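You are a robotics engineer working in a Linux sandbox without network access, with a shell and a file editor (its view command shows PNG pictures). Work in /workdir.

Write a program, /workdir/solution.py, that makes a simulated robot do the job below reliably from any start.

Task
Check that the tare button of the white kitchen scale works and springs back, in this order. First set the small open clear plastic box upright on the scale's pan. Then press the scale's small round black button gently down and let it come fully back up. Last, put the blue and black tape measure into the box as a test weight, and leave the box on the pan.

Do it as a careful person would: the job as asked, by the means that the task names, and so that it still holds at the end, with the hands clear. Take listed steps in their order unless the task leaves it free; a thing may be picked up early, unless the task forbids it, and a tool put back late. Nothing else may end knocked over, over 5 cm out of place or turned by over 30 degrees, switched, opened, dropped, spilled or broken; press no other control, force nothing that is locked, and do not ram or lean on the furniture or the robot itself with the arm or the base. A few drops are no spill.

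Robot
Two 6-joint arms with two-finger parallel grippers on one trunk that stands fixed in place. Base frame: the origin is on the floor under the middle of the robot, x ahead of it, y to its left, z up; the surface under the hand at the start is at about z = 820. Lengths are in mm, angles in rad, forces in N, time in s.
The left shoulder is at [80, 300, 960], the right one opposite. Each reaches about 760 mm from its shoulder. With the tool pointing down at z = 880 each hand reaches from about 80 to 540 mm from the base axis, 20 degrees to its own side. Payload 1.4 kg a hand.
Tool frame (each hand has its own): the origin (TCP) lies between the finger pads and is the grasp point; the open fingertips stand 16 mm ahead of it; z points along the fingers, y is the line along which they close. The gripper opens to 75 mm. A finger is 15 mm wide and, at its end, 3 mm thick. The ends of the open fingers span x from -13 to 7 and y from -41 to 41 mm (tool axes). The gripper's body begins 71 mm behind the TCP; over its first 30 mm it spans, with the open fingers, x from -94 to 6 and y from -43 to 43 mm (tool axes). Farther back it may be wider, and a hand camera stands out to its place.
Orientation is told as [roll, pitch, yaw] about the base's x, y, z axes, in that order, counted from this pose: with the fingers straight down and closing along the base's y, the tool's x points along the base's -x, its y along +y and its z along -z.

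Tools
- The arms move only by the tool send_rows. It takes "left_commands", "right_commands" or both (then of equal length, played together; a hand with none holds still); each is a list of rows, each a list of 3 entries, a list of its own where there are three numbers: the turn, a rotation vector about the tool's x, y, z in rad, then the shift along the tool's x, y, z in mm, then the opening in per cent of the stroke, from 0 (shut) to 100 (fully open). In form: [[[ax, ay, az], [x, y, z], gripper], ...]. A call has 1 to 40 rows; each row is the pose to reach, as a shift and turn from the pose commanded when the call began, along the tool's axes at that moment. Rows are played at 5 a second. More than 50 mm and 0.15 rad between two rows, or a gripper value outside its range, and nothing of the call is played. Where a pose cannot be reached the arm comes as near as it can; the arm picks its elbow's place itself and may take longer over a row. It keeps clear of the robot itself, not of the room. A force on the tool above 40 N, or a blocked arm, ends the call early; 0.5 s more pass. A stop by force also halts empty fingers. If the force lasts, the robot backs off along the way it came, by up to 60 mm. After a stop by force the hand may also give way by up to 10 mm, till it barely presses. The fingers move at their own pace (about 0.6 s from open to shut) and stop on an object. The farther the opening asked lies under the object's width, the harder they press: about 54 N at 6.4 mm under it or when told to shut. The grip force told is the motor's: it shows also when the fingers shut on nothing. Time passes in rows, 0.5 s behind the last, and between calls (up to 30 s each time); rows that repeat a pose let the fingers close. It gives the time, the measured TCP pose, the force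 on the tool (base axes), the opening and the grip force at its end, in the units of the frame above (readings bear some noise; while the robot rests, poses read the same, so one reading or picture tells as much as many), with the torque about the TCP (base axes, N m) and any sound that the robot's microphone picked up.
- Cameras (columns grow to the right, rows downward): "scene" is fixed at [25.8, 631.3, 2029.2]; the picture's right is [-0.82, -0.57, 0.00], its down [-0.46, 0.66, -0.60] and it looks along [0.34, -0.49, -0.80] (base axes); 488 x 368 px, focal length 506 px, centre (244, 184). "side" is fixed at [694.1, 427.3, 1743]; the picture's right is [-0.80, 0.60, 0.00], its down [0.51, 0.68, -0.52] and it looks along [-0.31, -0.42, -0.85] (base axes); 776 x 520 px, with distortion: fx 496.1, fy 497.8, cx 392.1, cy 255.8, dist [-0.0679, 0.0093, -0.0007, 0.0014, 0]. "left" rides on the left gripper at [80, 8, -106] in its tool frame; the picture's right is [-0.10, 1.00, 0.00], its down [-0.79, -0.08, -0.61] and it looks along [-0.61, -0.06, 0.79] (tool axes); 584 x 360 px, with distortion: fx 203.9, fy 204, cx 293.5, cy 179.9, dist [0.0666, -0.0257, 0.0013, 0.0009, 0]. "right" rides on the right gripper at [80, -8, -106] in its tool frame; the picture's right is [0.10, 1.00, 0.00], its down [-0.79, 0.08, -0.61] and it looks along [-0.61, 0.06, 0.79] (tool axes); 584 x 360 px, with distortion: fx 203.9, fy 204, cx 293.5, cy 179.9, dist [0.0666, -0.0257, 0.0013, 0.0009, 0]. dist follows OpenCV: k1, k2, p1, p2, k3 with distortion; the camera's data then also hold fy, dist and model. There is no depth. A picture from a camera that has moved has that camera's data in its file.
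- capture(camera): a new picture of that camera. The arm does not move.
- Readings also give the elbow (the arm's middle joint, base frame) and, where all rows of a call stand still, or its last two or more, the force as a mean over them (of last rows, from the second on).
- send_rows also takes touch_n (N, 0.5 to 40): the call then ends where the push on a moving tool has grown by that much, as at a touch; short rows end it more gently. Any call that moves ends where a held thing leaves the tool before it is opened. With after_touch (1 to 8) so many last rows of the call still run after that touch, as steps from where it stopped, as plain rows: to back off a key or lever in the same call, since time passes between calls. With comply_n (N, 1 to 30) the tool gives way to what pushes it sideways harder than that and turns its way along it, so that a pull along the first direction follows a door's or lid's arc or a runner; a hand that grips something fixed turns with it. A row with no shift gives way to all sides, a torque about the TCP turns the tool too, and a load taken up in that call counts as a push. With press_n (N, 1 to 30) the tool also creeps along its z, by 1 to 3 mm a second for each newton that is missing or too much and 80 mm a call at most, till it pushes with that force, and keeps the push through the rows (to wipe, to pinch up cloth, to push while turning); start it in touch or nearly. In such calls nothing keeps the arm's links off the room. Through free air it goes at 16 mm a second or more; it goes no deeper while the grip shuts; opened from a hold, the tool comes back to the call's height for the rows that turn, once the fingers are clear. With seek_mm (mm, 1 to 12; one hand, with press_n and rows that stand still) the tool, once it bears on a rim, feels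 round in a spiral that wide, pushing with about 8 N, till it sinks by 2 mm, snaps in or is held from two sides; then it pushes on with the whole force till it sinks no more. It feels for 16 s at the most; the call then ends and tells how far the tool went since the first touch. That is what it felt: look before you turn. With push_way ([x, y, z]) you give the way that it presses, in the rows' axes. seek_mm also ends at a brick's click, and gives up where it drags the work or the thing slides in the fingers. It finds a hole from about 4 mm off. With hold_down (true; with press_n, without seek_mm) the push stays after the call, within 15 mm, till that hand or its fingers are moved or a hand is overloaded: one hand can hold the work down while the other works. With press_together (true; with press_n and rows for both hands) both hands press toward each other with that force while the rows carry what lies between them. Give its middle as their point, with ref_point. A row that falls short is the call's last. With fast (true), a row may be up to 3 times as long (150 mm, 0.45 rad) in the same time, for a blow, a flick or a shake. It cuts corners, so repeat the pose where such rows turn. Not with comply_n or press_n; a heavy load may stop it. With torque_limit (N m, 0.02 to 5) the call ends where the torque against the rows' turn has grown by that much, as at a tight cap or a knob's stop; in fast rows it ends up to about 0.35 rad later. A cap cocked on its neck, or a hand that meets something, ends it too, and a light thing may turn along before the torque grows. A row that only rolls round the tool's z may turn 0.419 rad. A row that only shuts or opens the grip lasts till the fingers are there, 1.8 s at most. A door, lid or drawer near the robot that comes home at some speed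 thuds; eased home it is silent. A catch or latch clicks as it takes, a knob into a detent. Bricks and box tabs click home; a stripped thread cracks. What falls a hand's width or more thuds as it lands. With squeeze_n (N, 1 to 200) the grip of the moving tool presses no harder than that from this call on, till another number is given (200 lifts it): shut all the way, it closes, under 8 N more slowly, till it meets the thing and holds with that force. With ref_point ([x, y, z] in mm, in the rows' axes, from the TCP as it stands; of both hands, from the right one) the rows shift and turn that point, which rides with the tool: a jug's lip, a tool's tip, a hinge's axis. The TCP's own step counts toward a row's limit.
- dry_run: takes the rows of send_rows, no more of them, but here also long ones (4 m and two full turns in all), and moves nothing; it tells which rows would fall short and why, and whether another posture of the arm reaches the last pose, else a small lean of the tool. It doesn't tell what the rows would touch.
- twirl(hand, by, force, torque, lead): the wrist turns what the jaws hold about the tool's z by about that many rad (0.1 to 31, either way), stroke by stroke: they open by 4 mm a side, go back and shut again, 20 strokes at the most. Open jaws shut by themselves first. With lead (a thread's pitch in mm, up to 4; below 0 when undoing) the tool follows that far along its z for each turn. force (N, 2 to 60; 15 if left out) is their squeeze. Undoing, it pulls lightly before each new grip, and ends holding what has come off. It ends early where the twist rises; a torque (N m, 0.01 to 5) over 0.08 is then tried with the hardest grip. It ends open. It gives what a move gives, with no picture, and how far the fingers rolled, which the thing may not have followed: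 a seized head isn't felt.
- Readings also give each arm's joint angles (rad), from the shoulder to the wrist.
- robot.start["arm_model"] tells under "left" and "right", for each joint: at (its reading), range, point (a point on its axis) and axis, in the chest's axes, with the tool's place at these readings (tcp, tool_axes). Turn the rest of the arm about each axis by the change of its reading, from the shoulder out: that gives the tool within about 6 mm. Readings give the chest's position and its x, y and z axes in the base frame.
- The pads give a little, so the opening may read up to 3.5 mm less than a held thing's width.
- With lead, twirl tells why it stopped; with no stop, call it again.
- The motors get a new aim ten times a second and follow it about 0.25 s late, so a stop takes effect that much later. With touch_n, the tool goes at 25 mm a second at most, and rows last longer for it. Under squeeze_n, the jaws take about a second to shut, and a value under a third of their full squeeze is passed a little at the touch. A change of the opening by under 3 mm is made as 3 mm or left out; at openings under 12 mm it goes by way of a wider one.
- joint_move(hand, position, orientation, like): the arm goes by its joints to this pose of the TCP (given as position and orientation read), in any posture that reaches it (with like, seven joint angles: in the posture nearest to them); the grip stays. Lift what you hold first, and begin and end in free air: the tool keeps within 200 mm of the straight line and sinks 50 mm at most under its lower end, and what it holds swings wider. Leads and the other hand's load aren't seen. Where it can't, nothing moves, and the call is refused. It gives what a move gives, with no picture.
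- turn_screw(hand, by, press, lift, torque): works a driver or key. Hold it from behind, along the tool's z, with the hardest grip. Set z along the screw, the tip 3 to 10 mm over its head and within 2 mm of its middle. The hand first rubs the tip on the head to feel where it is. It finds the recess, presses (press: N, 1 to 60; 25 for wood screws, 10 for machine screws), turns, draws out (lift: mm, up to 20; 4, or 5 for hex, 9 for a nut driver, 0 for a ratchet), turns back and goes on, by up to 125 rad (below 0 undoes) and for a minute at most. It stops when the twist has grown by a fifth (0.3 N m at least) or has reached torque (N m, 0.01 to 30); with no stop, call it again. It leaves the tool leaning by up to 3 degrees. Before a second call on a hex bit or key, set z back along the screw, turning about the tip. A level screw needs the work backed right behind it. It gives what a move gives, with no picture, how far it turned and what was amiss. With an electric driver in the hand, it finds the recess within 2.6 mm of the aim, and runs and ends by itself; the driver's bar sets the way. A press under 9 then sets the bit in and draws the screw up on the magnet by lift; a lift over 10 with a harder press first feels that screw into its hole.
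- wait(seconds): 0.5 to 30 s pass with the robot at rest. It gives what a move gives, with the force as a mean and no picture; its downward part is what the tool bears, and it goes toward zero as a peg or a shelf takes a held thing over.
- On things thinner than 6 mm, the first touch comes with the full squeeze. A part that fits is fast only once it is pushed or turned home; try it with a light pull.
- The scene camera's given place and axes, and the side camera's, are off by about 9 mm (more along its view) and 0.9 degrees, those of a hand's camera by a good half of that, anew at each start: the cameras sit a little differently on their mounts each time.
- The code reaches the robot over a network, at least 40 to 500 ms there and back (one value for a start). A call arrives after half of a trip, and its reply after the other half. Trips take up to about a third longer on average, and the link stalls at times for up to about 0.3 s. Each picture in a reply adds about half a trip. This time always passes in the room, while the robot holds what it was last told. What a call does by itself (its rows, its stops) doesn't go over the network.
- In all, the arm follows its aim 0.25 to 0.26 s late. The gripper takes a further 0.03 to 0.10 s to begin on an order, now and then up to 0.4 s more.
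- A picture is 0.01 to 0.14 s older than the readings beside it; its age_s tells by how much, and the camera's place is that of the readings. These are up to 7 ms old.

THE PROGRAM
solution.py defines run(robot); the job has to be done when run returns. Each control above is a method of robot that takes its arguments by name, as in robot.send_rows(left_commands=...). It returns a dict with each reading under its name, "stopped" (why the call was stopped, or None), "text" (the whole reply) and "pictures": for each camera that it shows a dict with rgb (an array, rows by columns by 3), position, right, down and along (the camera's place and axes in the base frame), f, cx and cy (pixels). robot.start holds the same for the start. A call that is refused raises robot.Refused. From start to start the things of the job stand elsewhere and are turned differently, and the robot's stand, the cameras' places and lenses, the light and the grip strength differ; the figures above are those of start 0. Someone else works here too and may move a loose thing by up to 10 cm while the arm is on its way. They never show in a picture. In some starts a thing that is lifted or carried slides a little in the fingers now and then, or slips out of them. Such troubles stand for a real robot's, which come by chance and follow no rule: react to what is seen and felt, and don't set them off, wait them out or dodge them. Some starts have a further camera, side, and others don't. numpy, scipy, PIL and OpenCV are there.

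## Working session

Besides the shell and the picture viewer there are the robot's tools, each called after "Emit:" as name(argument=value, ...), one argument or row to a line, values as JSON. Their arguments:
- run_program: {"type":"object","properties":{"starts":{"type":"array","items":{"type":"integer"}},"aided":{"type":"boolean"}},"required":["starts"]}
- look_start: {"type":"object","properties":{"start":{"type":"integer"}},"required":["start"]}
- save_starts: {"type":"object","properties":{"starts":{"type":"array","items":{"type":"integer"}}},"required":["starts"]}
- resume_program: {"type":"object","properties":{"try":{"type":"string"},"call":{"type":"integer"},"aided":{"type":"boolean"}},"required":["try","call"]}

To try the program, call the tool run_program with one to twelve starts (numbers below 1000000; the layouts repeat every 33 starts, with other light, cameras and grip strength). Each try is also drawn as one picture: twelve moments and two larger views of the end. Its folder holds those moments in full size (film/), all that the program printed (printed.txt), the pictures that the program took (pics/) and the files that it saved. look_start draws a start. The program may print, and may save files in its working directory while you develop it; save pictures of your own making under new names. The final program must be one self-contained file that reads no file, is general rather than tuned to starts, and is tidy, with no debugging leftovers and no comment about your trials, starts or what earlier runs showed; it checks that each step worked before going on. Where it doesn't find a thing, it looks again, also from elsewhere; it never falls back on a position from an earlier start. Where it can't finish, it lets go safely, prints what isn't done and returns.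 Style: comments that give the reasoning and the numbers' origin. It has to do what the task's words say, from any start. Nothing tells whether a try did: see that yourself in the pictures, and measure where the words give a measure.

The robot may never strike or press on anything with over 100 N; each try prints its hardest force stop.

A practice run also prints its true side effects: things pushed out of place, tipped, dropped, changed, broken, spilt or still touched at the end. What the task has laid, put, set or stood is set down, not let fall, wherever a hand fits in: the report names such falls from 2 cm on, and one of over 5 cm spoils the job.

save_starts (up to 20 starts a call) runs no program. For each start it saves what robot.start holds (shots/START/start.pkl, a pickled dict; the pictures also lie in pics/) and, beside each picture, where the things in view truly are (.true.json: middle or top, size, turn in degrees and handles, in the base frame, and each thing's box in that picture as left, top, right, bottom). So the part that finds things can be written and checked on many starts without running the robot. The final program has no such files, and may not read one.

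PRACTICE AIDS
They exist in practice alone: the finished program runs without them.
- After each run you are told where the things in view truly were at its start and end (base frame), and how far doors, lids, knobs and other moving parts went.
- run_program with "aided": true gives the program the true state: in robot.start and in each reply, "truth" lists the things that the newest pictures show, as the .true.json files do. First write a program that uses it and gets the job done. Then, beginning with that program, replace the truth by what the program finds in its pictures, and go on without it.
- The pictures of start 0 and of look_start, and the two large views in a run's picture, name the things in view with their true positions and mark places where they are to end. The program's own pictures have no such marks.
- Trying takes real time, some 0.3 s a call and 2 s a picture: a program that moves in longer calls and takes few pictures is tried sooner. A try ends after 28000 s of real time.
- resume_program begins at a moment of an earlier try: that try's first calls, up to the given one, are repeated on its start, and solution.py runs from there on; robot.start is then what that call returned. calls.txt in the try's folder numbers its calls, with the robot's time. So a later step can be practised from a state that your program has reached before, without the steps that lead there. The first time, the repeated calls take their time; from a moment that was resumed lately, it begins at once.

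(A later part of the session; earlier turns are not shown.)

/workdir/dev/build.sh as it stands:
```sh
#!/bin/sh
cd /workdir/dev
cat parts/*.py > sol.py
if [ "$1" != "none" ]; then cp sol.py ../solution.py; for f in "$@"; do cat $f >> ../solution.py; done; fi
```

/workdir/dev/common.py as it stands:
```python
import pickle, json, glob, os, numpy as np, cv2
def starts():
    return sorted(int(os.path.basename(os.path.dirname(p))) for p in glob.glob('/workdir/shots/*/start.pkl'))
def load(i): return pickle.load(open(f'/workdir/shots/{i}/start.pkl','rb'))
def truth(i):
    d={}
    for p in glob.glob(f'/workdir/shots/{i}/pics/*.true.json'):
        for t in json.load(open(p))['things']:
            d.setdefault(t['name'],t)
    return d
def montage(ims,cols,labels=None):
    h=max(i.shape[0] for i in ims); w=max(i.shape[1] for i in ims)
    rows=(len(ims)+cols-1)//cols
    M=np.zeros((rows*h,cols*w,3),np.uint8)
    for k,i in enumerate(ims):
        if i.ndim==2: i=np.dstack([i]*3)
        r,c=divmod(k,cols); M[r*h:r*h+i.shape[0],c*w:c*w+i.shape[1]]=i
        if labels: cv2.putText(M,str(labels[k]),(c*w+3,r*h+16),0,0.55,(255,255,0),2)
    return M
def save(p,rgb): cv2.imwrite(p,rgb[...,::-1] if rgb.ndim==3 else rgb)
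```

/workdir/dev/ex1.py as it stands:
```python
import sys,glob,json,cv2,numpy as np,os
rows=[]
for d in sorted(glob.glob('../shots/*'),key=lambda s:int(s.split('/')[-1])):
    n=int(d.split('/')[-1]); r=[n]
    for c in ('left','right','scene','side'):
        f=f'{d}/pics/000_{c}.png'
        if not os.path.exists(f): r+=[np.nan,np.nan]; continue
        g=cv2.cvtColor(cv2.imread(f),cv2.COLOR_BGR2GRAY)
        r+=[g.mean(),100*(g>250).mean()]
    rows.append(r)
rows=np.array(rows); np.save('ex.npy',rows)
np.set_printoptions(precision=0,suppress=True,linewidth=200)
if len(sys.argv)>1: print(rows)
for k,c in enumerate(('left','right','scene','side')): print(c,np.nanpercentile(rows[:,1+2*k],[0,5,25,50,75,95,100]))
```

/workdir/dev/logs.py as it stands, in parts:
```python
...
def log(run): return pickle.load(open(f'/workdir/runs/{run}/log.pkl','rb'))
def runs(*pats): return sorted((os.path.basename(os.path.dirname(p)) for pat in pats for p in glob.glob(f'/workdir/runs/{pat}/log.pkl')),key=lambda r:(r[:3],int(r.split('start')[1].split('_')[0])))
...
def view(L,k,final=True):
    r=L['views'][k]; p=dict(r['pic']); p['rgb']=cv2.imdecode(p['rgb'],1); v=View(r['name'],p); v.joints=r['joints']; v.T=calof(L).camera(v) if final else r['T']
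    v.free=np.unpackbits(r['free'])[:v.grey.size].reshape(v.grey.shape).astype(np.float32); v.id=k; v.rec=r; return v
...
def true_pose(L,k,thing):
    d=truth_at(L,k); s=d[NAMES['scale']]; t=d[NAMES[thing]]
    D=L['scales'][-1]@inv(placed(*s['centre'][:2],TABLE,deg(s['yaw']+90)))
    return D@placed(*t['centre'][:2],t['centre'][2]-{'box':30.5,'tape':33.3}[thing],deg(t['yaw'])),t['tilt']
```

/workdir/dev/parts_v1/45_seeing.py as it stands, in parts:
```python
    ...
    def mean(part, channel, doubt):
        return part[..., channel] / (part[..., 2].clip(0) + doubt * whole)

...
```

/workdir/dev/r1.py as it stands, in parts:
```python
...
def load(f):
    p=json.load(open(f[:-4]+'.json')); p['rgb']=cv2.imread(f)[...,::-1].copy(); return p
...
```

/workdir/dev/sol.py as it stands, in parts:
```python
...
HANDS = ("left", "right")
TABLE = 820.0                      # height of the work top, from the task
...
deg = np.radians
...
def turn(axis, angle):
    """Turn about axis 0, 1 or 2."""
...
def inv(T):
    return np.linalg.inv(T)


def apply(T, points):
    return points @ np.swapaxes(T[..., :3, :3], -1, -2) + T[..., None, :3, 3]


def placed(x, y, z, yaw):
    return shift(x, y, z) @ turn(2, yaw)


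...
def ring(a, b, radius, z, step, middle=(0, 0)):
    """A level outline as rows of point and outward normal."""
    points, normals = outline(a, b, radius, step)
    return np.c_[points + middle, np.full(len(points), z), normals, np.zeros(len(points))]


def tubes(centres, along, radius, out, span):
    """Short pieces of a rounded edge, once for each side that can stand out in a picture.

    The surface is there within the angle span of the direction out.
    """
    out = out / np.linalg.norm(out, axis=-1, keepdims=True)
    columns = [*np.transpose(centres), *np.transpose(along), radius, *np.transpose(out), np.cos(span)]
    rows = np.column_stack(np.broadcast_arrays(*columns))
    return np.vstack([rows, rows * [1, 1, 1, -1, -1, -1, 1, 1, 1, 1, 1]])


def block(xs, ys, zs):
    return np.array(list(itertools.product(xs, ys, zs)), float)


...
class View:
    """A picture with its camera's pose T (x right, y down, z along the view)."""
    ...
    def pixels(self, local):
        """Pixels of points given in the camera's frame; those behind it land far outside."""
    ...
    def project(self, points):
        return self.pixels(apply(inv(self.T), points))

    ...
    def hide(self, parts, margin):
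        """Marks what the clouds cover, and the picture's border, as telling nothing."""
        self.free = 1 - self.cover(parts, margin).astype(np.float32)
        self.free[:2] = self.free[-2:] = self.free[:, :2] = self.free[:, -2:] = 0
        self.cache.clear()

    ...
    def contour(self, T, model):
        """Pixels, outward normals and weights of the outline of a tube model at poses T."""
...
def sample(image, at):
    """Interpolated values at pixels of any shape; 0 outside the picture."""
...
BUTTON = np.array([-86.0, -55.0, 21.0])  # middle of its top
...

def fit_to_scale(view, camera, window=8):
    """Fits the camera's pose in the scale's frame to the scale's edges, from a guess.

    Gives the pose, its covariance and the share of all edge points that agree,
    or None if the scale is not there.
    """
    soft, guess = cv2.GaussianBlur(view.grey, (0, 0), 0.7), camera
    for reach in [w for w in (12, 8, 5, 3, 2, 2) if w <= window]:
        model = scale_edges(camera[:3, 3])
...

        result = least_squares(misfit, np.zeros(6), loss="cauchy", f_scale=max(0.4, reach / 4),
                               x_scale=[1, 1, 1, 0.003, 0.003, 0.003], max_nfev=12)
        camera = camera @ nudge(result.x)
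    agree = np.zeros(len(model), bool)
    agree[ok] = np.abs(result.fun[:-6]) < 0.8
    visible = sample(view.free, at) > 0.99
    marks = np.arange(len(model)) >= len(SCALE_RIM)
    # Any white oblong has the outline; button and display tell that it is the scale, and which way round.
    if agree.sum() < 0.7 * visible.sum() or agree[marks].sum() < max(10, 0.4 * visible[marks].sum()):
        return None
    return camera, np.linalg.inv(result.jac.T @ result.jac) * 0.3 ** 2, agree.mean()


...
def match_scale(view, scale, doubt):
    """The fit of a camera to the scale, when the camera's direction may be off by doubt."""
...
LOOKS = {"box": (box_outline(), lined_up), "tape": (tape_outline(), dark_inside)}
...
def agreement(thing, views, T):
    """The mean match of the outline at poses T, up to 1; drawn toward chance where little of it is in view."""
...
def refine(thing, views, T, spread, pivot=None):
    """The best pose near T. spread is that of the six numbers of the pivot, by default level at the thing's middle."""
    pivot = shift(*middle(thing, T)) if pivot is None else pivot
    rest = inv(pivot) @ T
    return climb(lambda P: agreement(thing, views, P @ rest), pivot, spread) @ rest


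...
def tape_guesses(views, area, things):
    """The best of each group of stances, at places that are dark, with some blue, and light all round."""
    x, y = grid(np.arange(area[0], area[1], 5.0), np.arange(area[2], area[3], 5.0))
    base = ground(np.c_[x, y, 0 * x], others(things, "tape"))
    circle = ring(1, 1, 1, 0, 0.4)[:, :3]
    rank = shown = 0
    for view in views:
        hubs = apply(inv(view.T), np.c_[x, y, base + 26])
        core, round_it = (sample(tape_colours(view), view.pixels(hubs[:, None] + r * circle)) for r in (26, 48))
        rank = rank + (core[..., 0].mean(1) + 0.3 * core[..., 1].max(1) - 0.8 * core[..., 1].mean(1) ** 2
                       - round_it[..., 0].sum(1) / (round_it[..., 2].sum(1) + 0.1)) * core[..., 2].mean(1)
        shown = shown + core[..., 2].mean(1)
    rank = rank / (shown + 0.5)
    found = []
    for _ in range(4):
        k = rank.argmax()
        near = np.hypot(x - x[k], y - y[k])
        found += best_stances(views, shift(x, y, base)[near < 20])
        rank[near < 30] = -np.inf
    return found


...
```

View /tmp/m.png

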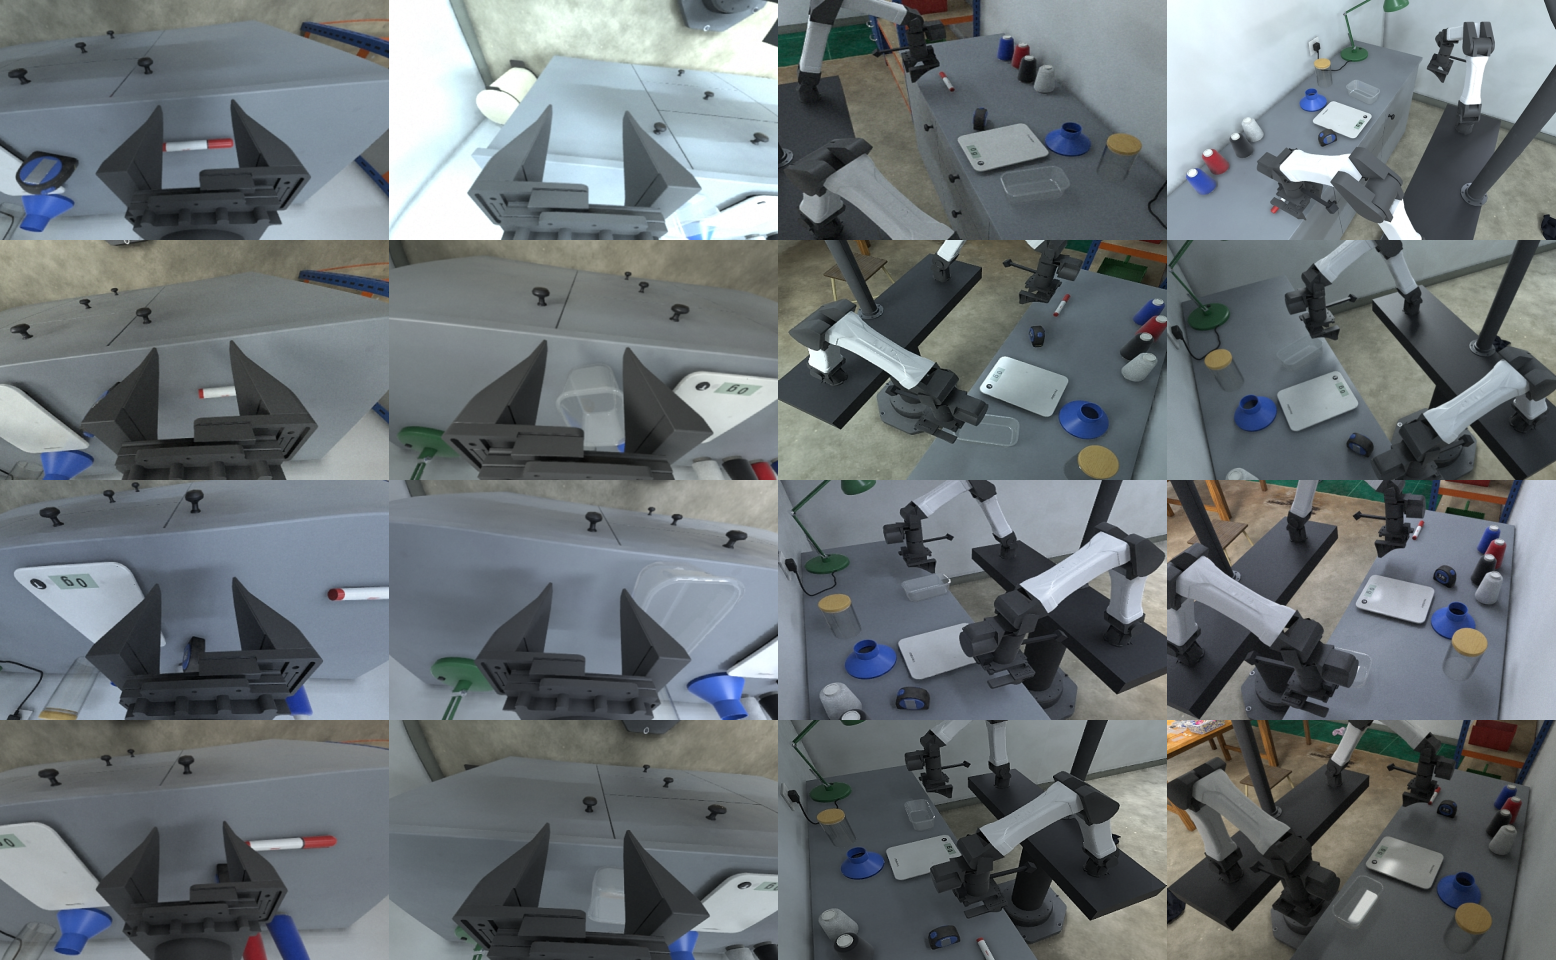

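Emit:
save_starts(
  starts=[54,87,120,153,186,219,252,285,318,384,1021,1022,1023,1024,1025,1026,1027,1028,1029,1030],
)

```text
shots/54: start.pkl, pics/000_scene.true.json, pics/000_right.true.json, pics/000_left.true.json, pics/000_side.true.json
shots/87: start.pkl, pics/000_scene.true.json, pics/000_right.true.json, pics/000_left.true.json, pics/000_side.true.json
shots/120: start.pkl, pics/000_scene.true.json, pics/000_right.true.json, pics/000_left.true.json, pics/000_side.true.json
shots/153: start.pkl, pics/000_scene.true.json, pics/000_right.true.json, pics/000_left.true.json, pics/000_side.true.json
shots/186: start.pkl, pics/000_scene.true.json, pics/000_right.true.json, pics/000_left.true.json, pics/000_side.true.json
shots/219: start.pkl, pics/000_scene.true.json, pics/000_right.true.json, pics/000_left.true.json, pics/000_side.true.json
shots/252: start.pkl, pics/000_scene.true.json, pics/000_right.true.json, pics/000_left.true.json, pics/000_side.true.json
shots/285: start.pkl, pics/000_scene.true.json, pics/000_right.true.json, pics/000_left.true.json, pics/000_side.true.json
shots/318: start.pkl, pics/000_scene.true.json, pics/000_right.true.json, pics/000_left.true.json, pics/000_side.true.json
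shots/384: start.pkl, pics/000_scene.true.json, pics/000_right.true.json, pics/000_left.true.json, pics/000_side.true.json
shots/1021: start.pkl, pics/000_scene.true.json, pics/000_right.true.json, pics/000_left.true.json, pics/000_side.true.json
shots/1022: start.pkl, pics/000_scene.true.json, pics/000_right.true.json, pics/000_left.true.json, pics/000_side.true.json
shots/1023: start.pkl, pics/000_scene.true.json, pics/000_right.true.json, pics/000_left.true.json, pics/000_side.true.json
shots/1024: start.pkl, pics/000_scene.true.json, pics/000_right.true.json, pics/000_left.true.json, pics/000_side.true.json
shots/1025: start.pkl, pics/000_scene.true.json, pics/000_right.true.json, pics/000_left.true.json, pics/000_side.true.json
shots/1026: start.pkl, pics/000_scene.true.json, pics/000_right.true.json, pics/000_left.true.json, pics/000_side.true.json
shots/1027: start.pkl, pics/000_scene.true.json, pics/000_right.true.json, pics/000_left.true.json, pics/000_side.true.json
shots/1028: start.pkl, pics/000_scene.true.json, pics/000_right.true.json, pics/000_left.true.json, pics/000_side.true.json
shots/1029: start.pkl, pics/000_scene.true.json, pics/000_right.true.json, pics/000_left.true.json, pics/000_side.true.json
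shots/1030: start.pkl, pics/000_scene.true.json, pics/000_right.true.json, pics/000_left.true.json, pics/000_side.true.json
```

Emit:
save_starts(
  starts=[1031,1032,1033,1034,1035,1036,1037,1038,1040,1041,1042,1043,1044,1045,1046,1047,1048,1049,1050,1052],
)

```text
shots/1031: start.pkl, pics/000_scene.true.json, pics/000_right.true.json, pics/000_left.true.json, pics/000_side.true.json
shots/1032: start.pkl, pics/000_scene.true.json, pics/000_right.true.json, pics/000_left.true.json, pics/000_side.true.json
shots/1033: start.pkl, pics/000_scene.true.json, pics/000_right.true.json, pics/000_left.true.json, pics/000_side.true.json
shots/1034: start.pkl, pics/000_scene.true.json, pics/000_right.true.json, pics/000_left.true.json, pics/000_side.true.json
shots/1035: start.pkl, pics/000_scene.true.json, pics/000_right.true.json, pics/000_left.true.json, pics/000_side.true.json
shots/1036: start.pkl, pics/000_scene.true.json, pics/000_right.true.json, pics/000_left.true.json, pics/000_side.true.json
shots/1037: start.pkl, pics/000_scene.true.json, pics/000_right.true.json, pics/000_left.true.json, pics/000_side.true.json
shots/1038: start.pkl, pics/000_scene.true.json, pics/000_right.true.json, pics/000_left.true.json, pics/000_side.true.json
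shots/1040: start.pkl, pics/000_scene.true.json, pics/000_right.true.json, pics/000_left.true.json, pics/000_side.true.json
shots/1041: start.pkl, pics/000_scene.true.json, pics/000_right.true.json, pics/000_left.true.json, pics/000_side.true.json
shots/1042: start.pkl, pics/000_scene.true.json, pics/000_right.true.json, pics/000_left.true.json, pics/000_side.true.json
shots/1043: start.pkl, pics/000_scene.true.json, pics/000_right.true.json, pics/000_left.true.json, pics/000_side.true.json
shots/1044: start.pkl, pics/000_scene.true.json, pics/000_right.true.json, pics/000_left.true.json, pics/000_side.true.json
shots/1045: start.pkl, pics/000_scene.true.json, pics/000_right.true.json, pics/000_left.true.json, pics/000_side.true.json
shots/1046: start.pkl, pics/000_scene.true.json, pics/000_right.true.json, pics/000_left.true.json, pics/000_side.true.json
shots/1047: start.pkl, pics/000_scene.true.json, pics/000_right.true.json, pics/000_left.true.json, pics/000_side.true.json
shots/1048: start.pkl, pics/000_scene.true.json, pics/000_right.true.json, pics/000_left.true.json, pics/000_side.true.json
shots/1049: start.pkl, pics/000_scene.true.json, pics/000_right.true.json, pics/000_left.true.json, pics/000_side.true.json
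shots/1050: start.pkl, pics/000_scene.true.json, pics/000_right.true.json, pics/000_left.true.json, pics/000_side.true.json
shots/1052: start.pkl, pics/000_scene.true.json, pics/000_right.true.json, pics/000_left.true.json, pics/000_side.true.json
```

Emit:
save_starts(
  starts=[1053,1054,1055,1056,1057,1058,1059,1060,1061,1062,1063,1064,1065,1066,1067,1068,1069,1070,1071,1073],
)

```text
shots/1053: start.pkl, pics/000_scene.true.json, pics/000_right.true.json, pics/000_left.true.json, pics/000_side.true.json
shots/1054: start.pkl, pics/000_scene.true.json, pics/000_right.true.json, pics/000_left.true.json, pics/000_side.true.json
shots/1055: start.pkl, pics/000_scene.true.json, pics/000_right.true.json, pics/000_left.true.json, pics/000_side.true.json
shots/1056: start.pkl, pics/000_scene.true.json, pics/000_right.true.json, pics/000_left.true.json, pics/000_side.true.json
shots/1057: start.pkl, pics/000_scene.true.json, pics/000_right.true.json, pics/000_left.true.json, pics/000_side.true.json
shots/1058: start.pkl, pics/000_scene.true.json, pics/000_right.true.json, pics/000_left.true.json, pics/000_side.true.json
shots/1059: start.pkl, pics/000_scene.true.json, pics/000_right.true.json, pics/000_left.true.json, pics/000_side.true.json
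shots/1060: start.pkl, pics/000_scene.true.json, pics/000_right.true.json, pics/000_left.true.json, pics/000_side.true.json
shots/1061: start.pkl, pics/000_scene.true.json, pics/000_right.true.json, pics/000_left.true.json, pics/000_side.true.json
shots/1062: start.pkl, pics/000_scene.true.json, pics/000_right.true.json, pics/000_left.true.json, pics/000_side.true.json
shots/1063: start.pkl, pics/000_scene.true.json, pics/000_right.true.json, pics/000_left.true.json, pics/000_side.true.json
shots/1064: start.pkl, pics/000_scene.true.json, pics/000_right.true.json, pics/000_left.true.json, pics/000_side.true.json
shots/1065: start.pkl, pics/000_scene.true.json, pics/000_right.true.json, pics/000_left.true.json, pics/000_side.true.json
shots/1066: start.pkl, pics/000_scene.true.json, pics/000_right.true.json, pics/000_left.true.json, pics/000_side.true.json
shots/1067: start.pkl, pics/000_scene.true.json, pics/000_right.true.json, pics/000_left.true.json, pics/000_side.true.json
shots/1068: start.pkl, pics/000_scene.true.json, pics/000_right.true.json, pics/000_left.true.json, pics/000_side.true.json
shots/1069: start.pkl, pics/000_scene.true.json, pics/000_right.true.json, pics/000_left.true.json, pics/000_side.true.json
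shots/1070: start.pkl, pics/000_scene.true.json, pics/000_right.true.json, pics/000_left.true.json, pics/000_side.true.json
shots/1071: start.pkl, pics/000_scene.true.json, pics/000_right.true.json, pics/000_left.true.json, pics/000_side.true.json
shots/1073: start.pkl, pics/000_scene.true.json, pics/000_right.true.json, pics/000_left.true.json, pics/000_side.true.json
```

Emit:
save_starts(
  starts=[1074,1075,1076,1077,1078,1079,1080,1081,1082,1083,1085,1086,1087,1088,1089,1090,1091,1092,1093,1094],
)

```text
shots/1074: start.pkl, pics/000_scene.true.json, pics/000_right.true.json, pics/000_left.true.json, pics/000_side.true.json
shots/1075: start.pkl, pics/000_scene.true.json, pics/000_right.true.json, pics/000_left.true.json, pics/000_side.true.json
shots/1076: start.pkl, pics/000_scene.true.json, pics/000_right.true.json, pics/000_left.true.json, pics/000_side.true.json
shots/1077: start.pkl, pics/000_scene.true.json, pics/000_right.true.json, pics/000_left.true.json, pics/000_side.true.json
shots/1078: start.pkl, pics/000_scene.true.json, pics/000_right.true.json, pics/000_left.true.json, pics/000_side.true.json
shots/1079: start.pkl, pics/000_scene.true.json, pics/000_right.true.json, pics/000_left.true.json, pics/000_side.true.json
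shots/1080: start.pkl, pics/000_scene.true.json, pics/000_right.true.json, pics/000_left.true.json, pics/000_side.true.json
shots/1081: start.pkl, pics/000_scene.true.json, pics/000_right.true.json, pics/000_left.true.json, pics/000_side.true.json
shots/1082: start.pkl, pics/000_scene.true.json, pics/000_right.true.json, pics/000_left.true.json, pics/000_side.true.json
shots/1083: start.pkl, pics/000_scene.true.json, pics/000_right.true.json, pics/000_left.true.json, pics/000_side.true.json
shots/1085: start.pkl, pics/000_scene.true.json, pics/000_right.true.json, pics/000_left.true.json, pics/000_side.true.json
shots/1086: start.pkl, pics/000_scene.true.json, pics/000_right.true.json, pics/000_left.true.json, pics/000_side.true.json
shots/1087: start.pkl, pics/000_scene.true.json, pics/000_right.true.json, pics/000_left.true.json, pics/000_side.true.json
shots/1088: start.pkl, pics/000_scene.true.json, pics/000_right.true.json, pics/000_left.true.json, pics/000_side.true.json
shots/1089: start.pkl, pics/000_scene.true.json, pics/000_right.true.json, pics/000_left.true.json, pics/000_side.true.json
shots/1090: start.pkl, pics/000_scene.true.json, pics/000_right.true.json, pics/000_left.true.json, pics/000_side.true.json
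shots/1091: start.pkl, pics/000_scene.true.json, pics/000_right.true.json, pics/000_left.true.json, pics/000_side.true.json
shots/1092: start.pkl, pics/000_scene.true.json, pics/000_right.true.json, pics/000_left.true.json, pics/000_side.true.json
shots/1093: start.pkl, pics/000_scene.true.json, pics/000_right.true.json, pics/000_left.true.json, pics/000_side.true.json
shots/1094: start.pkl, pics/000_scene.true.json, pics/000_right.true.json, pics/000_left.true.json, pics/000_side.true.json
```

Emit:
save_starts(
  starts=[1095,1096,1097,1098,1099,1100,1101,1102,1103,1104,1106,1107,1108,1109,1110,1111,1112,1113,1114,1115],
)

```text
shots/1095: start.pkl, pics/000_scene.true.json, pics/000_right.true.json, pics/000_left.true.json, pics/000_side.true.json
shots/1096: start.pkl, pics/000_scene.true.json, pics/000_right.true.json, pics/000_left.true.json, pics/000_side.true.json
shots/1097: start.pkl, pics/000_scene.true.json, pics/000_right.true.json, pics/000_left.true.json, pics/000_side.true.json
shots/1098: start.pkl, pics/000_scene.true.json, pics/000_right.true.json, pics/000_left.true.json, pics/000_side.true.json
shots/1099: start.pkl, pics/000_scene.true.json, pics/000_right.true.json, pics/000_left.true.json, pics/000_side.true.json
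shots/1100: start.pkl, pics/000_scene.true.json, pics/000_right.true.json, pics/000_left.true.json, pics/000_side.true.json
shots/1101: start.pkl, pics/000_scene.true.json, pics/000_right.true.json, pics/000_left.true.json, pics/000_side.true.json
shots/1102: start.pkl, pics/000_scene.true.json, pics/000_right.true.json, pics/000_left.true.json, pics/000_side.true.json
shots/1103: start.pkl, pics/000_scene.true.json, pics/000_right.true.json, pics/000_left.true.json, pics/000_side.true.json
shots/1104: start.pkl, pics/000_scene.true.json, pics/000_right.true.json, pics/000_left.true.json, pics/000_side.true.json
shots/1106: start.pkl, pics/000_scene.true.json, pics/000_right.true.json, pics/000_left.true.json, pics/000_side.true.json
shots/1107: start.pkl, pics/000_scene.true.json, pics/000_right.true.json, pics/000_left.true.json, pics/000_side.true.json
shots/1108: start.pkl, pics/000_scene.true.json, pics/000_right.true.json, pics/000_left.true.json, pics/000_side.true.json
shots/1109: start.pkl, pics/000_scene.true.json, pics/000_right.true.json, pics/000_left.true.json, pics/000_side.true.json
shots/1110: start.pkl, pics/000_scene.true.json, pics/000_right.true.json, pics/000_left.true.json, pics/000_side.true.json
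shots/1111: start.pkl, pics/000_scene.true.json, pics/000_right.true.json, pics/000_left.true.json, pics/000_side.true.json
shots/1112: start.pkl, pics/000_scene.true.json, pics/000_right.true.json, pics/000_left.true.json, pics/000_side.true.json
shots/1113: start.pkl, pics/000_scene.true.json, pics/000_right.true.json, pics/000_left.true.json, pics/000_side.true.json
shots/1114: start.pkl, pics/000_scene.true.json, pics/000_right.true.json, pics/000_left.true.json, pics/000_side.true.json
shots/1115: start.pkl, pics/000_scene.true.json, pics/000_right.true.json, pics/000_left.true.json, pics/000_side.true.json
```

```bash
cd /workdir/dev && python ex1.py && python - <<'EOF'
import numpy as np
np.set_printoptions(precision=0,suppress=True,linewidth=200)
r=np.load('/workdir/dev/ex.npy'); print(len(r))
m=r[:,1::2]
print(r[(np.nanmax(m,1)>142)|(np.nanmin(m,1)<74)])
print(r[r[:,0]%33==21])
print('no side',r[np.isnan(r[:,7]),0])
EOF
```

```text
left [ 82.  88.  97. 105. 114. 129. 137.]
right [ 78.  83.  94. 105. 114. 127. 197.]
scene [ 75.  84.  94. 102. 110. 119. 135.]
side [ 77.  85.  97. 106. 115. 129. 152.]
158
[[  9. 129.   0. 127.   0. 112.   5. 146.   6.]
 [351. 110.   0. 197.  24.  99.   0. 152.   3.]]
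[[  21.   94.    0.   83.    0.   90.    0.   96.    0.]
 [  54.  104.    0.   94.    0.   94.    0.   83.    0.]
 [  87.   89.    0.   91.    0.   88.    0.   99.    0.]
 [ 120.  108.    0.  120.    1.  101.    0.  112.    0.]
 [ 153.   91.    0.   93.    0.   95.    0.   90.    0.]
 [ 186.   94.    0.   96.    0.  109.    0.  102.    0.]
 [ 219.  103.    0.   92.    0.   85.    0.   82.    0.]
 [ 252.   99.    0.   78.    0.   94.    0.   90.    0.]
 [ 285.  106.    0.  108.    0.  106.    0.   99.    0.]
 [ 318.  109.    0.  109.    0.  117.    0.  104.    0.]
 [ 351.  110.    0.  197.   24.   99.    0.  152.    3.]
 [ 384.  112.    0.  105.    0.  100.    0.  101.    0.]
 [1011.   98.    0.   92.    0.   89.    0.  105.    0.]
 [1044.  102.    0.   93.    0.  110.    0.   92.    0.]
 [1077.   88.    0.   95.    0.   89.    0.   89.    0.]
 [1110.   96.    0.   93.    0.  102.    0.  105.    0.]]
no side []
```

```bash
cd /workdir/dev && export OMP_NUM_THREADS=1 && python - <<'EOF'
p="parts/30_scale.py"; s=open(p).read()
a=s[s.index("    # Any white oblong"):s.index("    return camera, np.linalg.inv(result.jac.T")]
b='''    # Any white oblong has the outline; button and display tell that it is the scale, and which way round.
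    marked = agree[marks].sum() >= max(10, 0.4 * visible[marks].sum()) or shows_button(view, camera)
    if agree[~marks].sum() < 0.65 * visible[~marks].sum() or not marked:
        return None
'''
s=s.replace(a,b)
s=s.replace('''def fit_to_scale(view, camera, window=8):''','''def shows_button(view, camera):
    """Whether there is a dark spot in the button's place. Glare that washes out the display leaves that."""
    at = view.pixels(apply(inv(camera), BUTTON + np.array([5.5, 17.0])[:, None, None] * CIRCLE))
    spot, round_it = np.median(sample(view.grey, at), axis=1)
    return sample(view.free, at).min() > 0.99 and spot < 0.6 * round_it


def fit_to_scale(view, camera, window):''')
open(p,"w").write(s)
p="parts/20_shapes.py"; s=open(p).read()
s=s.replace('''def tubes(''','''CIRCLE = ring(1, 1, 1, 0, 0.4)[:, :3]


def tubes(''',1); open(p,"w").write(s)
p="parts/45_seeing.py"; s=open(p).read()
s=s.replace("    circle = ring(1, 1, 1, 0, 0.4)[:, :3]\n","").replace("r * circle","r * CIRCLE"); open(p,"w").write(s)
EOF
./build.sh none; grep -n "fit_to_scale(" sol.py
cat > r2.py <<'EOF'
import sys,glob,json,cv2,numpy as np,pickle
np.set_printoptions(precision=2,suppress=True,linewidth=200)
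src=open('sol.py').read().replace("    if agree[~marks].sum() <","    REC.append((agree[~marks].sum()/visible[~marks].sum(), agree[marks].sum()/max(visible[marks].sum(),25), RATIO(view,camera)))\n    if agree[~marks].sum() <")
G={'REC':[]}; exec(src,G); globals().update(G)
def RATIO(view,camera):
    at = view.pixels(apply(inv(camera), BUTTON + np.array([5.5, 17.0])[:, None, None] * CIRCLE))
    a,b=np.median(sample(view.grey, at), axis=1); return a/(b+1e-6) if sample(view.free, at).min() > 0.99 else np.nan
G['RATIO']=RATIO
def load(f):
    p=json.load(open(f[:-4]+'.json')); p['rgb']=cv2.imread(f)[...,::-1].copy(); return p
out=[]
import re
SC={342:(500,20),343:(550,-97),344:(550,-67),345:(500,82),347:(600,-149),348:(500,40),349:(550,-90),350:(518,-30),351:(550,-134),352:(550,-13)}
for n,(x,y) in SC.items():
    for f in sorted(glob.glob(f'../runs/021_start{n}/pics/*.png'))[4:34]:
        name=f[:-4].split('_')[-1]; v=View(name,load(f)); v.hide([],5)
        fit=match_scale(v,placed(x,y,TABLE,0),deg(9 if name in HANDS else 2))
        if not fit: out.append((n,name in HANDS,0,*[np.nan]*7)); continue
        REC.clear(); fit_to_scale(v,fit[0],3); a=REC[-1] if REC else (np.nan,)*3
        REC.clear(); r=fit_to_scale(v,turn(2,np.pi)@fit[0],5); b=REC[-1] if REC else (np.nan,)*3
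        out.append((n,name in HANDS,1,*a,*b,r is not None))
o=np.array(out,float); np.save('r2.npy',o)
for h in (1,0):
    q=o[o[:,1]==h]; print('hand' if h else 'fixed',len(q),'found',q[:,2].sum(),'flipped accepted',np.nansum(q[:,9]))
    print(np.nanpercentile(q[:,3:9],[0,5,50,95,100],axis=0))
q=o[(o[:,0]==351)]; print(q)
EOF
time python r2.py
```

```text
440:def fit_to_scale(view, camera, window):
488:    return best_fit(fit_to_scale(view, inv(S) @ view.T, 5) for S in guesses[:3])
501:        fits.append(fit_to_scale(view, cameras[k], 12))
hand 243 found 164.0 flipped accepted 0.0
[[0.65 0.15 0.23 0.6  0.   0.98]
 [0.86 0.36 0.28 0.88 0.   0.99]
 [1.   0.91 0.4  1.   0.02 1.  ]
 [1.   0.95 0.54 1.   0.17 1.01]
 [1.   0.98 0.98 1.   0.3  1.04]]
fixed 57 found 48.0 flipped accepted 0.0
[[0.73 0.63 0.24 0.73 0.   0.99]
 [0.78 0.72 0.28 0.79 0.   0.99]
 [1.   0.91 0.42 1.   0.   1.  ]
 [1.   0.96 0.87 1.   0.02 1.01]
 [1.   1.   1.4  1.   0.13 1.02]]
[[351.     0.     1.     1.     0.96   0.51   1.     0.     0.99   0.  ]
 [351.     0.     1.     0.98   0.93   0.31   0.98   0.     1.     0.  ]
 [351.     1.     1.     0.94   0.89   0.51   0.94   0.     1.     0.  ]
 [351.     1.     1.     0.94   0.96   0.53   0.93   0.     1.     0.  ]
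 [351.     1.     1.     1.     0.85   0.39   1.     0.09   1.01   0.  ]
 [351.     1.     1.     1.     0.93   0.39   1.     0.09   1.01   0.  ]
 [351.     1.     1.     1.     0.91   0.48   1.     0.17   1.01   0.  ]
 [351.     1.     1.     0.87   0.91   0.49   0.89   0.     1.     0.  ]
 [351.     1.     1.     0.89   0.48   0.34   0.89   0.     1.     0.  ]
 [351.     1.     0.      nan    nan    nan    nan    nan    nan    nan]
 [351.     1.     1.     1.     0.41   0.41   1.     0.     1.     0.  ]
 [351.     1.     1.     1.     0.15   0.43   1.     0.     1.     0.  ]
 [351.     1.     1.     1.     0.2    0.48   1.     0.     1.     0.  ]
 [351.     1.     1.     1.     0.26   0.54   1.     0.     1.     0.  ]
 [351.     0.     1.     1.     0.96   0.52   1.     0.     1.     0.  ]
 [351.     0.     1.     0.98   0.91   0.3    0.98   0.     1.     0.  ]
 [351.     1.     1.     1.     0.46   0.48   1.     0.     1.     0.  ]
 [351.     1.     1.     1.     0.43   0.42   1.     0.     1.     0.  ]
 [351.     1.     1.     1.     0.15   0.52   1.     0.     1.     0.  ]
 [351.     1.     1.     1.     0.46   0.45   1.     0.     1.     0.  ]
 [351.     1.     1.     1.     0.35   0.44   1.     0.     1.     0.  ]
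 [351.     1.     1.     0.91   0.43   0.37   0.91   0.     1.     0.  ]
 [351.     1.     1.     0.99   0.28   0.52   1.     0.     1.     0.  ]
 [351.     1.     0.      nan    nan    nan    nan    nan    nan    nan]
 [351.     0.     1.     1.     0.96   0.51   1.     0.     0.99   0.  ]
 [351.     0.     1.     0.98   0.93   0.31   0.98   0.     1.     0.  ]
 [351.     1.     1.     0.99   0.24   0.43   1.     0.     1.     0.  ]
 [351.     1.     1.     0.99   0.22   0.45   0.98   0.     1.     0.  ]
 [351.     1.     1.     1.     0.28   0.47   1.     0.     1.     0.  ]
 [351.     0.     1.     1.     0.96   0.51   1.     0.     0.99   0.  ]]
real	1m21.690s
user	1m9.201s
sys	0m3.038s
```

```bash
cd /workdir/dev && sed -i 's/spot < 0.6 \* round_it/spot < 0.7 * round_it/' parts/30_scale.py && ./build.sh log.py
```

```text
(no output)
```

Emit:
run_program(
  starts=[351],
  aided=true,
)

```text
start 351: the program ran to its end; ended at 1163 s after 408 calls; force stops 0; side effects: none; picture: runs/028_start351/film.png
truly, at the start (base frame, mm): small lidded box middle [551.0, -328.0, 850.0], turned 172.0 degrees; kitchen scale pan top [568.0, -134.0, 838.0], turned -90.0 degrees; kitchen scale tare button middle [464.0, -189.0, 839.0], slid to -0.0 (shut 0.0, open 2.0); tape measure middle [537.0, 4.0, 853.0], turned 60.0 degrees; marker pen middle [520.0, 296.0, 829.0], turned 90.0 degrees; thread cone middle [795.0, 215.0, 879.0], turned 90.0 degrees; thread cone middle [795.0, 405.0, 879.0], turned 90.0 degrees; thread cone middle [820.0, 320.0, 879.0], turned 90.0 degrees
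truly, at the end (base frame, mm): small lidded box middle [566.0, -133.0, 868.0], turned -140.0 degrees; kitchen scale pan top [568.0, -134.0, 838.0], turned -90.0 degrees; kitchen scale tare button middle [464.0, -189.0, 839.0], slid to -0.0 (shut 0.0, open 2.0); tape measure middle [567.0, -133.0, 875.0], turned 40.0 degrees; marker pen middle [520.0, 296.0, 829.0], turned 90.0 degrees
truly, parts that move: kitchen scale tare button slides from 0 (shut) to 2 (open) mm: -0 at the start, -0 to 2 on the way, -0 at the end; top packing chest drawer slides from 0 (shut) to 368 (open) mm: 0 at the start, 0 to 0 on the way, 0 at the end
Looking again, because the box seems to have been moved.
Looking again, because the box seems to have been moved.
The tare button sprang back, and the display shows zero.
Looking again, because the fingers did not shut on the box.
The tare button sprang back, and the display shows zero.
Done: the box is on the pan, tared, with the tape measure in it.
```

```bash
cd /workdir/runs/028_start351 && grep -v "watch\|\] lower" notes.txt | cut -c1-230
```

```text
[0 t0 v0] calibrate [] scale [ 563.4 -137.9  838. ] yaw -0 lean 0 true [ 550. -134.  829.] yaw -90.0 tilt 0
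[35 t92 v16] inspect ['box'] True [ 565.8 -333.2  850.5] yaw 171 lean 0 true [ 551. -328.  850.] yaw 172.0 tilt 0
[39 t116 v18] inspect ['tape'] False  true [537.   4. 853.] yaw 60.0 tilt 1
[52 t171 v24] inspect ['tape'] True [549.    1.8 853. ] yaw 60 lean 0 true [537.   4. 853.] yaw 60.0 tilt 1
[58 t200 v26] check ['box', 'right'] RAISED Setback('the box seems to have been moved')
[56 t186 v26] take ['box'] RAISED Setback('the box seems to have been moved')
[56 t186 v26] move ['box'] RAISED Setback('the box seems to have been moved')
[61 t200 v29] inspect ['box'] True [ 517.9 -285.1  850.5] yaw 173 lean 0 true [ 503. -281.  850.] yaw 173.0 tilt 0
[69 t223 v33] inspect ['tape'] True [550.7   2.8 853. ] yaw 59 lean 0 true [537.   4. 853.] yaw 60.0 tilt 1
[76 t258 v35] check ['box', 'right'] true [ 503. -281.  850.] yaw 173.0 tilt 0
[81 t265 v38] check ['box', 'right'] true [ 503. -281.  850.] yaw 173.0 tilt 0
[74 t244 v35] take ['box'] cost 2.3 right tilt 41 lead 0 width 5.5 off [-0.3  0.7 -1. ]
[103 t299 v47] check ['scale', 'right'] true [ 550. -134.  829.] yaw -90.0 tilt 0
[106 t299 v50] set_down [] True
[74 t244 v35] move ['box'] [ 582.4 -136.6  868.8] yaw -140 lean 0 goal [ 581.4 -138.   868.5] yaw -140 lean 0
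[116 t322 v50] inspect ['box'] True [ 477.4 -161.7  850.5] yaw 89 lean 0 true [ 566. -133.  868.] yaw -140.0 tilt 0
[125 t354 v54] check ['box', 'right'] RAISED Setback('the box seems to have been moved')
[124 t346 v54] take ['box'] RAISED Setback('the box seems to have been moved')
[124 t346 v54] move ['box'] RAISED Setback('the box seems to have been moved')
[128 t354 v57] inspect ['box'] False  true [ 566. -133.  868.] yaw -140.0 tilt 0
[140 t400 v63] survey [] 
[157 t461 v71] inspect ['box'] False  true [ 566. -133.  868.] yaw -140.0 tilt 0
[169 t502 v77] inspect ['box'] False  true [ 566. -133.  868.] yaw -140.0 tilt 0
[181 t547 v83] survey [] 
[198 t595 v91] inspect ['box'] False  true [ 566. -133.  868.] yaw -140.0 tilt 0
[210 t639 v97] inspect ['box'] False  true [ 566. -133.  868.] yaw -140.0 tilt 0
[222 t684 v103] survey [] 
[239 t745 v111] inspect ['box'] False  true [ 566. -133.  868.] yaw -140.0 tilt 0
[251 t784 v117] inspect ['box'] True [ 582.8 -136.5  868.5] yaw 38 lean 0 true [ 566. -133.  868.] yaw -140.0 tilt 0
[263 t829 v123] inspect ['tape'] True [549.    1.9 853. ] yaw 60 lean 0 true [537.   4. 853.] yaw 60.0 tilt 1
[270 t865 v125] check ['box', 'right'] true [ 566. -133.  868.] yaw -140.0 tilt 0
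[279 t879 v129] push ['right'] True
[268 t852 v125] press [] None
[298 t915 v130] check ['tape', 'right'] true [537.   4. 853.] yaw 60.0 tilt 1
[302 t920 v133] check ['tape', 'right'] true [537.   4. 853.] yaw 60.0 tilt 1
[297 t910 v130] take ['tape'] cost 1.6 right tilt 41 lead 0 width 32.0 off [ 1.2  1.  -0.9]
[322 t951 v141] check ['box', 'right'] true [ 566. -133.  868.] yaw -140.0 tilt 0
[325 t951 v144] set_down [] True
[297 t910 v130] move ['tape'] [ 583.2 -136.5  875. ] yaw 38 lean 0 goal [ 582.8 -136.5  875. ] yaw 38 lean 0
[335 t976 v144] inspect ['box'] True [ 478.4 -156.1  850.5] yaw 89 lean 0 true [ 566. -133.  868.] yaw -140.0 tilt 0
[343 t1000 v148] inspect ['tape'] True [ 581.7 -136.9  878.2] yaw 41 lean 3 true [ 567. -133.  875.] yaw 40.0 tilt 1
[348 t1023 v150] check ['box', 'right'] true [ 566. -133.  868.] yaw -140.0 tilt 0
[351 t1028 v151] check ['box', 'right'] true [ 566. -133.  868.] yaw -140.0 tilt 0
[347 t1014 v150] take ['box'] RAISED Setback('the fingers did not shut on the box')
[347 t1014 v150] move ['box'] RAISED Setback('the fingers did not shut on the box')
[360 t1048 v152] inspect ['box'] True [ 583.4 -135.4  868.5] yaw 39 lean 0 true [ 566. -133.  868.] yaw -140.0 tilt 0
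[372 t1090 v158] inspect ['tape'] True [ 585.  -136.1  875. ] yaw 41 lean 0 true [ 567. -133.  875.] yaw 40.0 tilt 1
[377 t1108 v160] check ['box', 'right'] true [ 566. -133.  868.] yaw -140.0 tilt 0
[386 t1121 v164] push ['right'] True
[376 t1101 v160] press [] None
```

```bash
cd /workdir/dev && cat logs.py | head -50; python - <<'EOF'
import pickle,cv2,numpy as np
L=pickle.load(open('/workdir/runs/028_start351/log.pkl','rb'))
ids=[50,51,52,53,121,122,144,145,46]
ims=[cv2.putText(cv2.cvtColor(cv2.imdecode(L['views'][i]['pic']['rgb'],1),cv2.COLOR_RGB2BGR),f"{i} {L['views'][i]['name']}",(4,22),0,0.7,(0,0,255),2) for i in ids]
ims=[cv2.resize(i,(520,320),interpolation=cv2.INTER_AREA) for i in ims]
cv2.imwrite('/tmp/m.png',np.vstack([np.hstack(ims[i:i+3]) for i in range(0,9,3)]))
EOF
```

```text
from common import *; from sol import *
import time,sys,glob,json,os
np.set_printoptions(precision=1,suppress=True,linewidth=200)
NAMES = {"box": "small lidded box", "tape": "tape measure", "scale": "kitchen scale", "button": "kitchen scale tare button"}
def log(run): return pickle.load(open(f'/workdir/runs/{run}/log.pkl','rb'))
def runs(*pats): return sorted((os.path.basename(os.path.dirname(p)) for pat in pats for p in glob.glob(f'/workdir/runs/{pat}/log.pkl')),key=lambda r:(r[:3],int(r.split('start')[1].split('_')[0])))
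def calof(L):
    c=Calibration(L['nominal']); c.error=L['error']; c.scales=L['scales']; return c
def view(L,k,final=True):
    r=L['views'][k]; p=dict(r['pic']); p['rgb']=cv2.imdecode(p['rgb'],1); v=View(r['name'],p); v.joints=r['joints']; v.T=calof(L).camera(v) if final else r['T']
    v.free=np.unpackbits(r['free'])[:v.grey.size].reshape(v.grey.shape).astype(np.float32); v.id=k; v.rec=r; return v
def truth_at(L,k):
    d={}
    for r in [L['start']]+L['views'][:k+1]:
        for t in r.get('truth') or []: d[t['name']]=t
    return d
def true_pose(L,k,thing):
    d=truth_at(L,k); s=d[NAMES['scale']]; t=d[NAMES[thing]]
    D=L['scales'][-1]@inv(placed(*s['centre'][:2],TABLE,deg(s['yaw']+90)))
    return D@placed(*t['centre'][:2],t['centre'][2]-{'box':30.5,'tape':33.3}[thing],deg(t['yaw'])),t['tilt']
```

View /tmp/m.png

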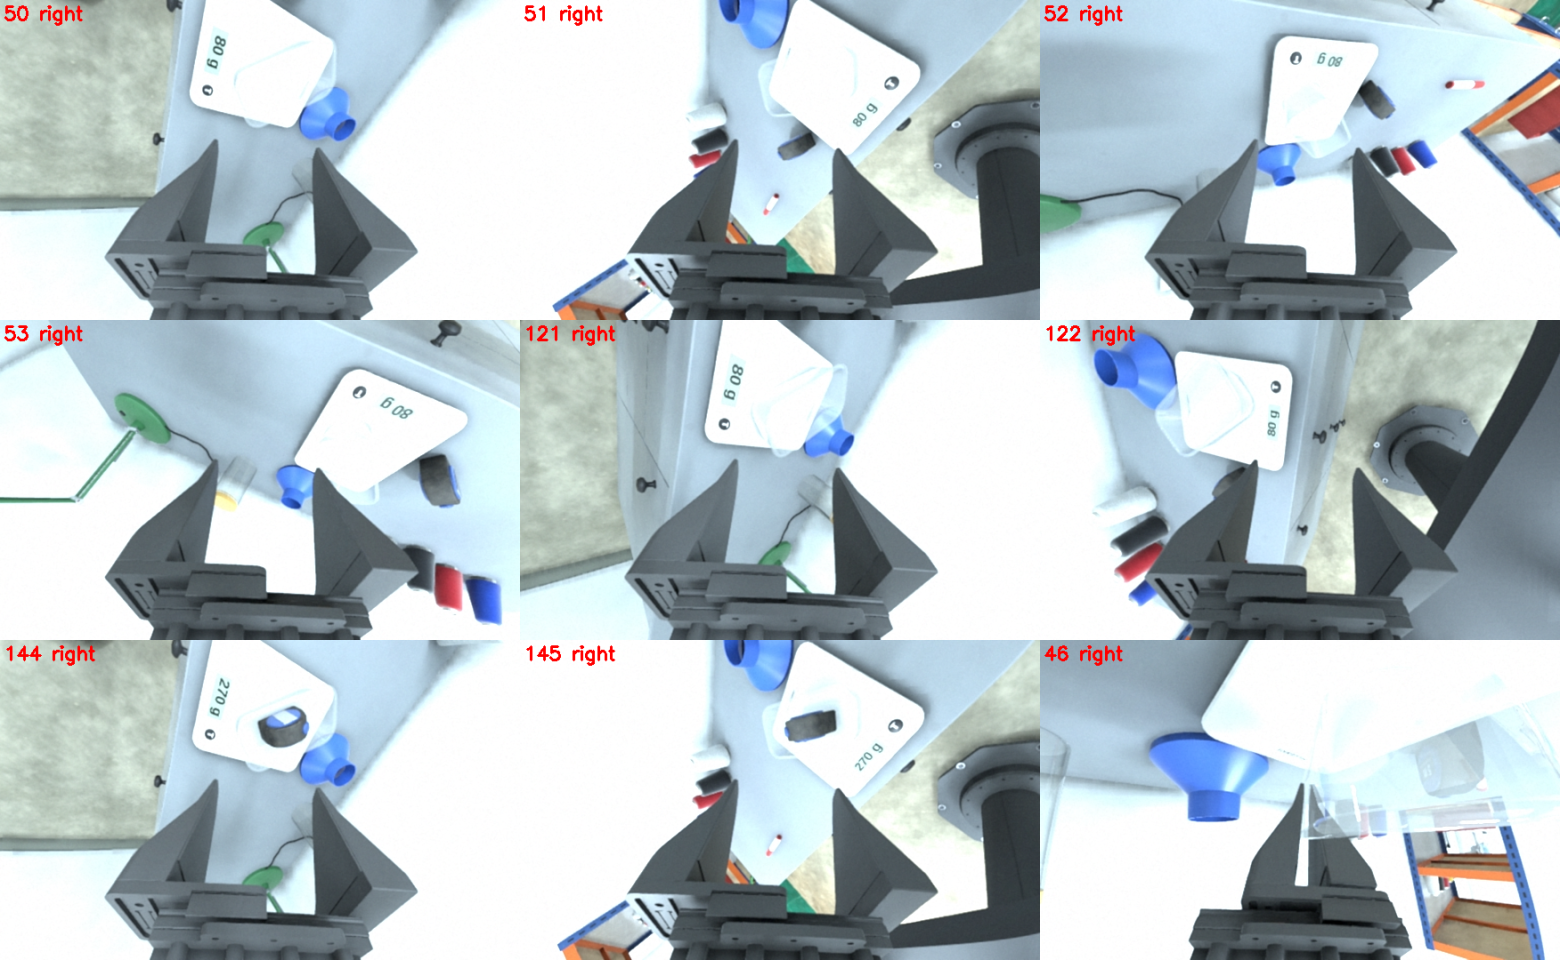

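```bash
cd /workdir/dev && export OMP_NUM_THREADS=1 && ./build.sh none && cat > gl1.py <<'EOF'
from logs import *
rows=[]
for run in runs('012*','013*','017*','018*','019*','020*','028*'):
    L=log(run); V=L['views']; k=0; got=0
    while k<len(V)-1 and got<3:
        if 'inspect' in V[k]['stack'] and 'inspect' in V[k+1]['stack'] and V[k]['name']==V[k+1]['name']:
            try: T,tilt=true_pose(L,k,'box')
            except KeyError: k+=2; continue
            vs=[view(L,k),view(L,k+1)]
            at=[v.contour(T,LOOKS['box'][0]) for v in vs]
            vis=np.mean([(sample(v.free,a[0])*a[2]).sum() for v,a in zip(vs,at)])
            if T[2,3]>830 and tilt<2 and vis>0.85 and all(np.linalg.norm(v.T[:3,3]-T[:3,3])<400 for v in vs):
                T=refine('box',vs,T,[2,2,0,0,0,0.03])
                pan=apply(L['scales'][-1],block(np.arange(-50,90,10),np.arange(-70,71,10),[18]))
                g=np.mean([np.median(sample(v.grey,v.project(pan))) for v in vs])
                blank=np.mean([(sample((cv2.erode(v.grey,np.ones((5,5)))>250).astype(np.float32),a[0])*a[2]).sum() for v,a in zip(vs,at)])
                rows.append((run,k,V[k]['name'],g,blank,agreement('box',vs,T))); got+=1
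            k+=2
        else: k+=1
rows.sort(key=lambda r:r[5])
for r in rows[:22]: print(r[0],r[1],r[2],'pan grey %.0f blank %.2f agree %.2f'%r[3:])
a=np.array([r[3:] for r in rows]); print(len(a)); np.set_printoptions(precision=2); print(np.percentile(a,[0,5,25,50,75,95,100],axis=0))
EOF
time python gl1.py
```

```text
028_start351 52 right pan grey 255 blank 0.42 agree 0.31
028_start351 50 right pan grey 254 blank 0.45 agree 0.38
028_start351 57 right pan grey 251 blank 0.10 agree 0.43
013_start39 63 right pan grey 126 blank 0.00 agree 0.45
019_start202 63 left pan grey 103 blank 0.00 agree 0.46
019_start206 61 left pan grey 128 blank 0.00 agree 0.46
013_start39 65 right pan grey 122 blank 0.00 agree 0.48
012_start30 61 right pan grey 125 blank 0.00 agree 0.48
019_start208 70 right pan grey 121 blank 0.00 agree 0.48
019_start206 37 left pan grey 141 blank 0.00 agree 0.49
012_start40 60 right pan grey 99 blank 0.00 agree 0.49
017_start13222 54 left pan grey 153 blank 0.00 agree 0.49
019_start202 61 left pan grey 103 blank 0.00 agree 0.49
019_start204 63 right pan grey 162 blank 0.00 agree 0.50
012_start40 36 right pan grey 125 blank 0.00 agree 0.50
018_start19813 48 right pan grey 163 blank 0.00 agree 0.51
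012_start40 62 right pan grey 116 blank 0.00 agree 0.51
019_start204 65 right pan grey 171 blank 0.00 agree 0.51
019_start202 37 left pan grey 106 blank 0.00 agree 0.51
018_start19801 71 left pan grey 136 blank 0.00 agree 0.51
012_start35 61 right pan grey 102 blank 0.00 agree 0.51
018_start23106 79 right pan grey 124 blank 0.00 agree 0.51
132
[[ 93.62   0.     0.31]
 [102.06   0.     0.48]
 [116.33   0.     0.54]
 [129.     0.     0.56]
 [144.54   0.     0.59]
 [167.54   0.     0.61]
 [254.51   0.45   0.64]]
real	0m29.468s
user	0m26.834s
sys	0m1.125s
```

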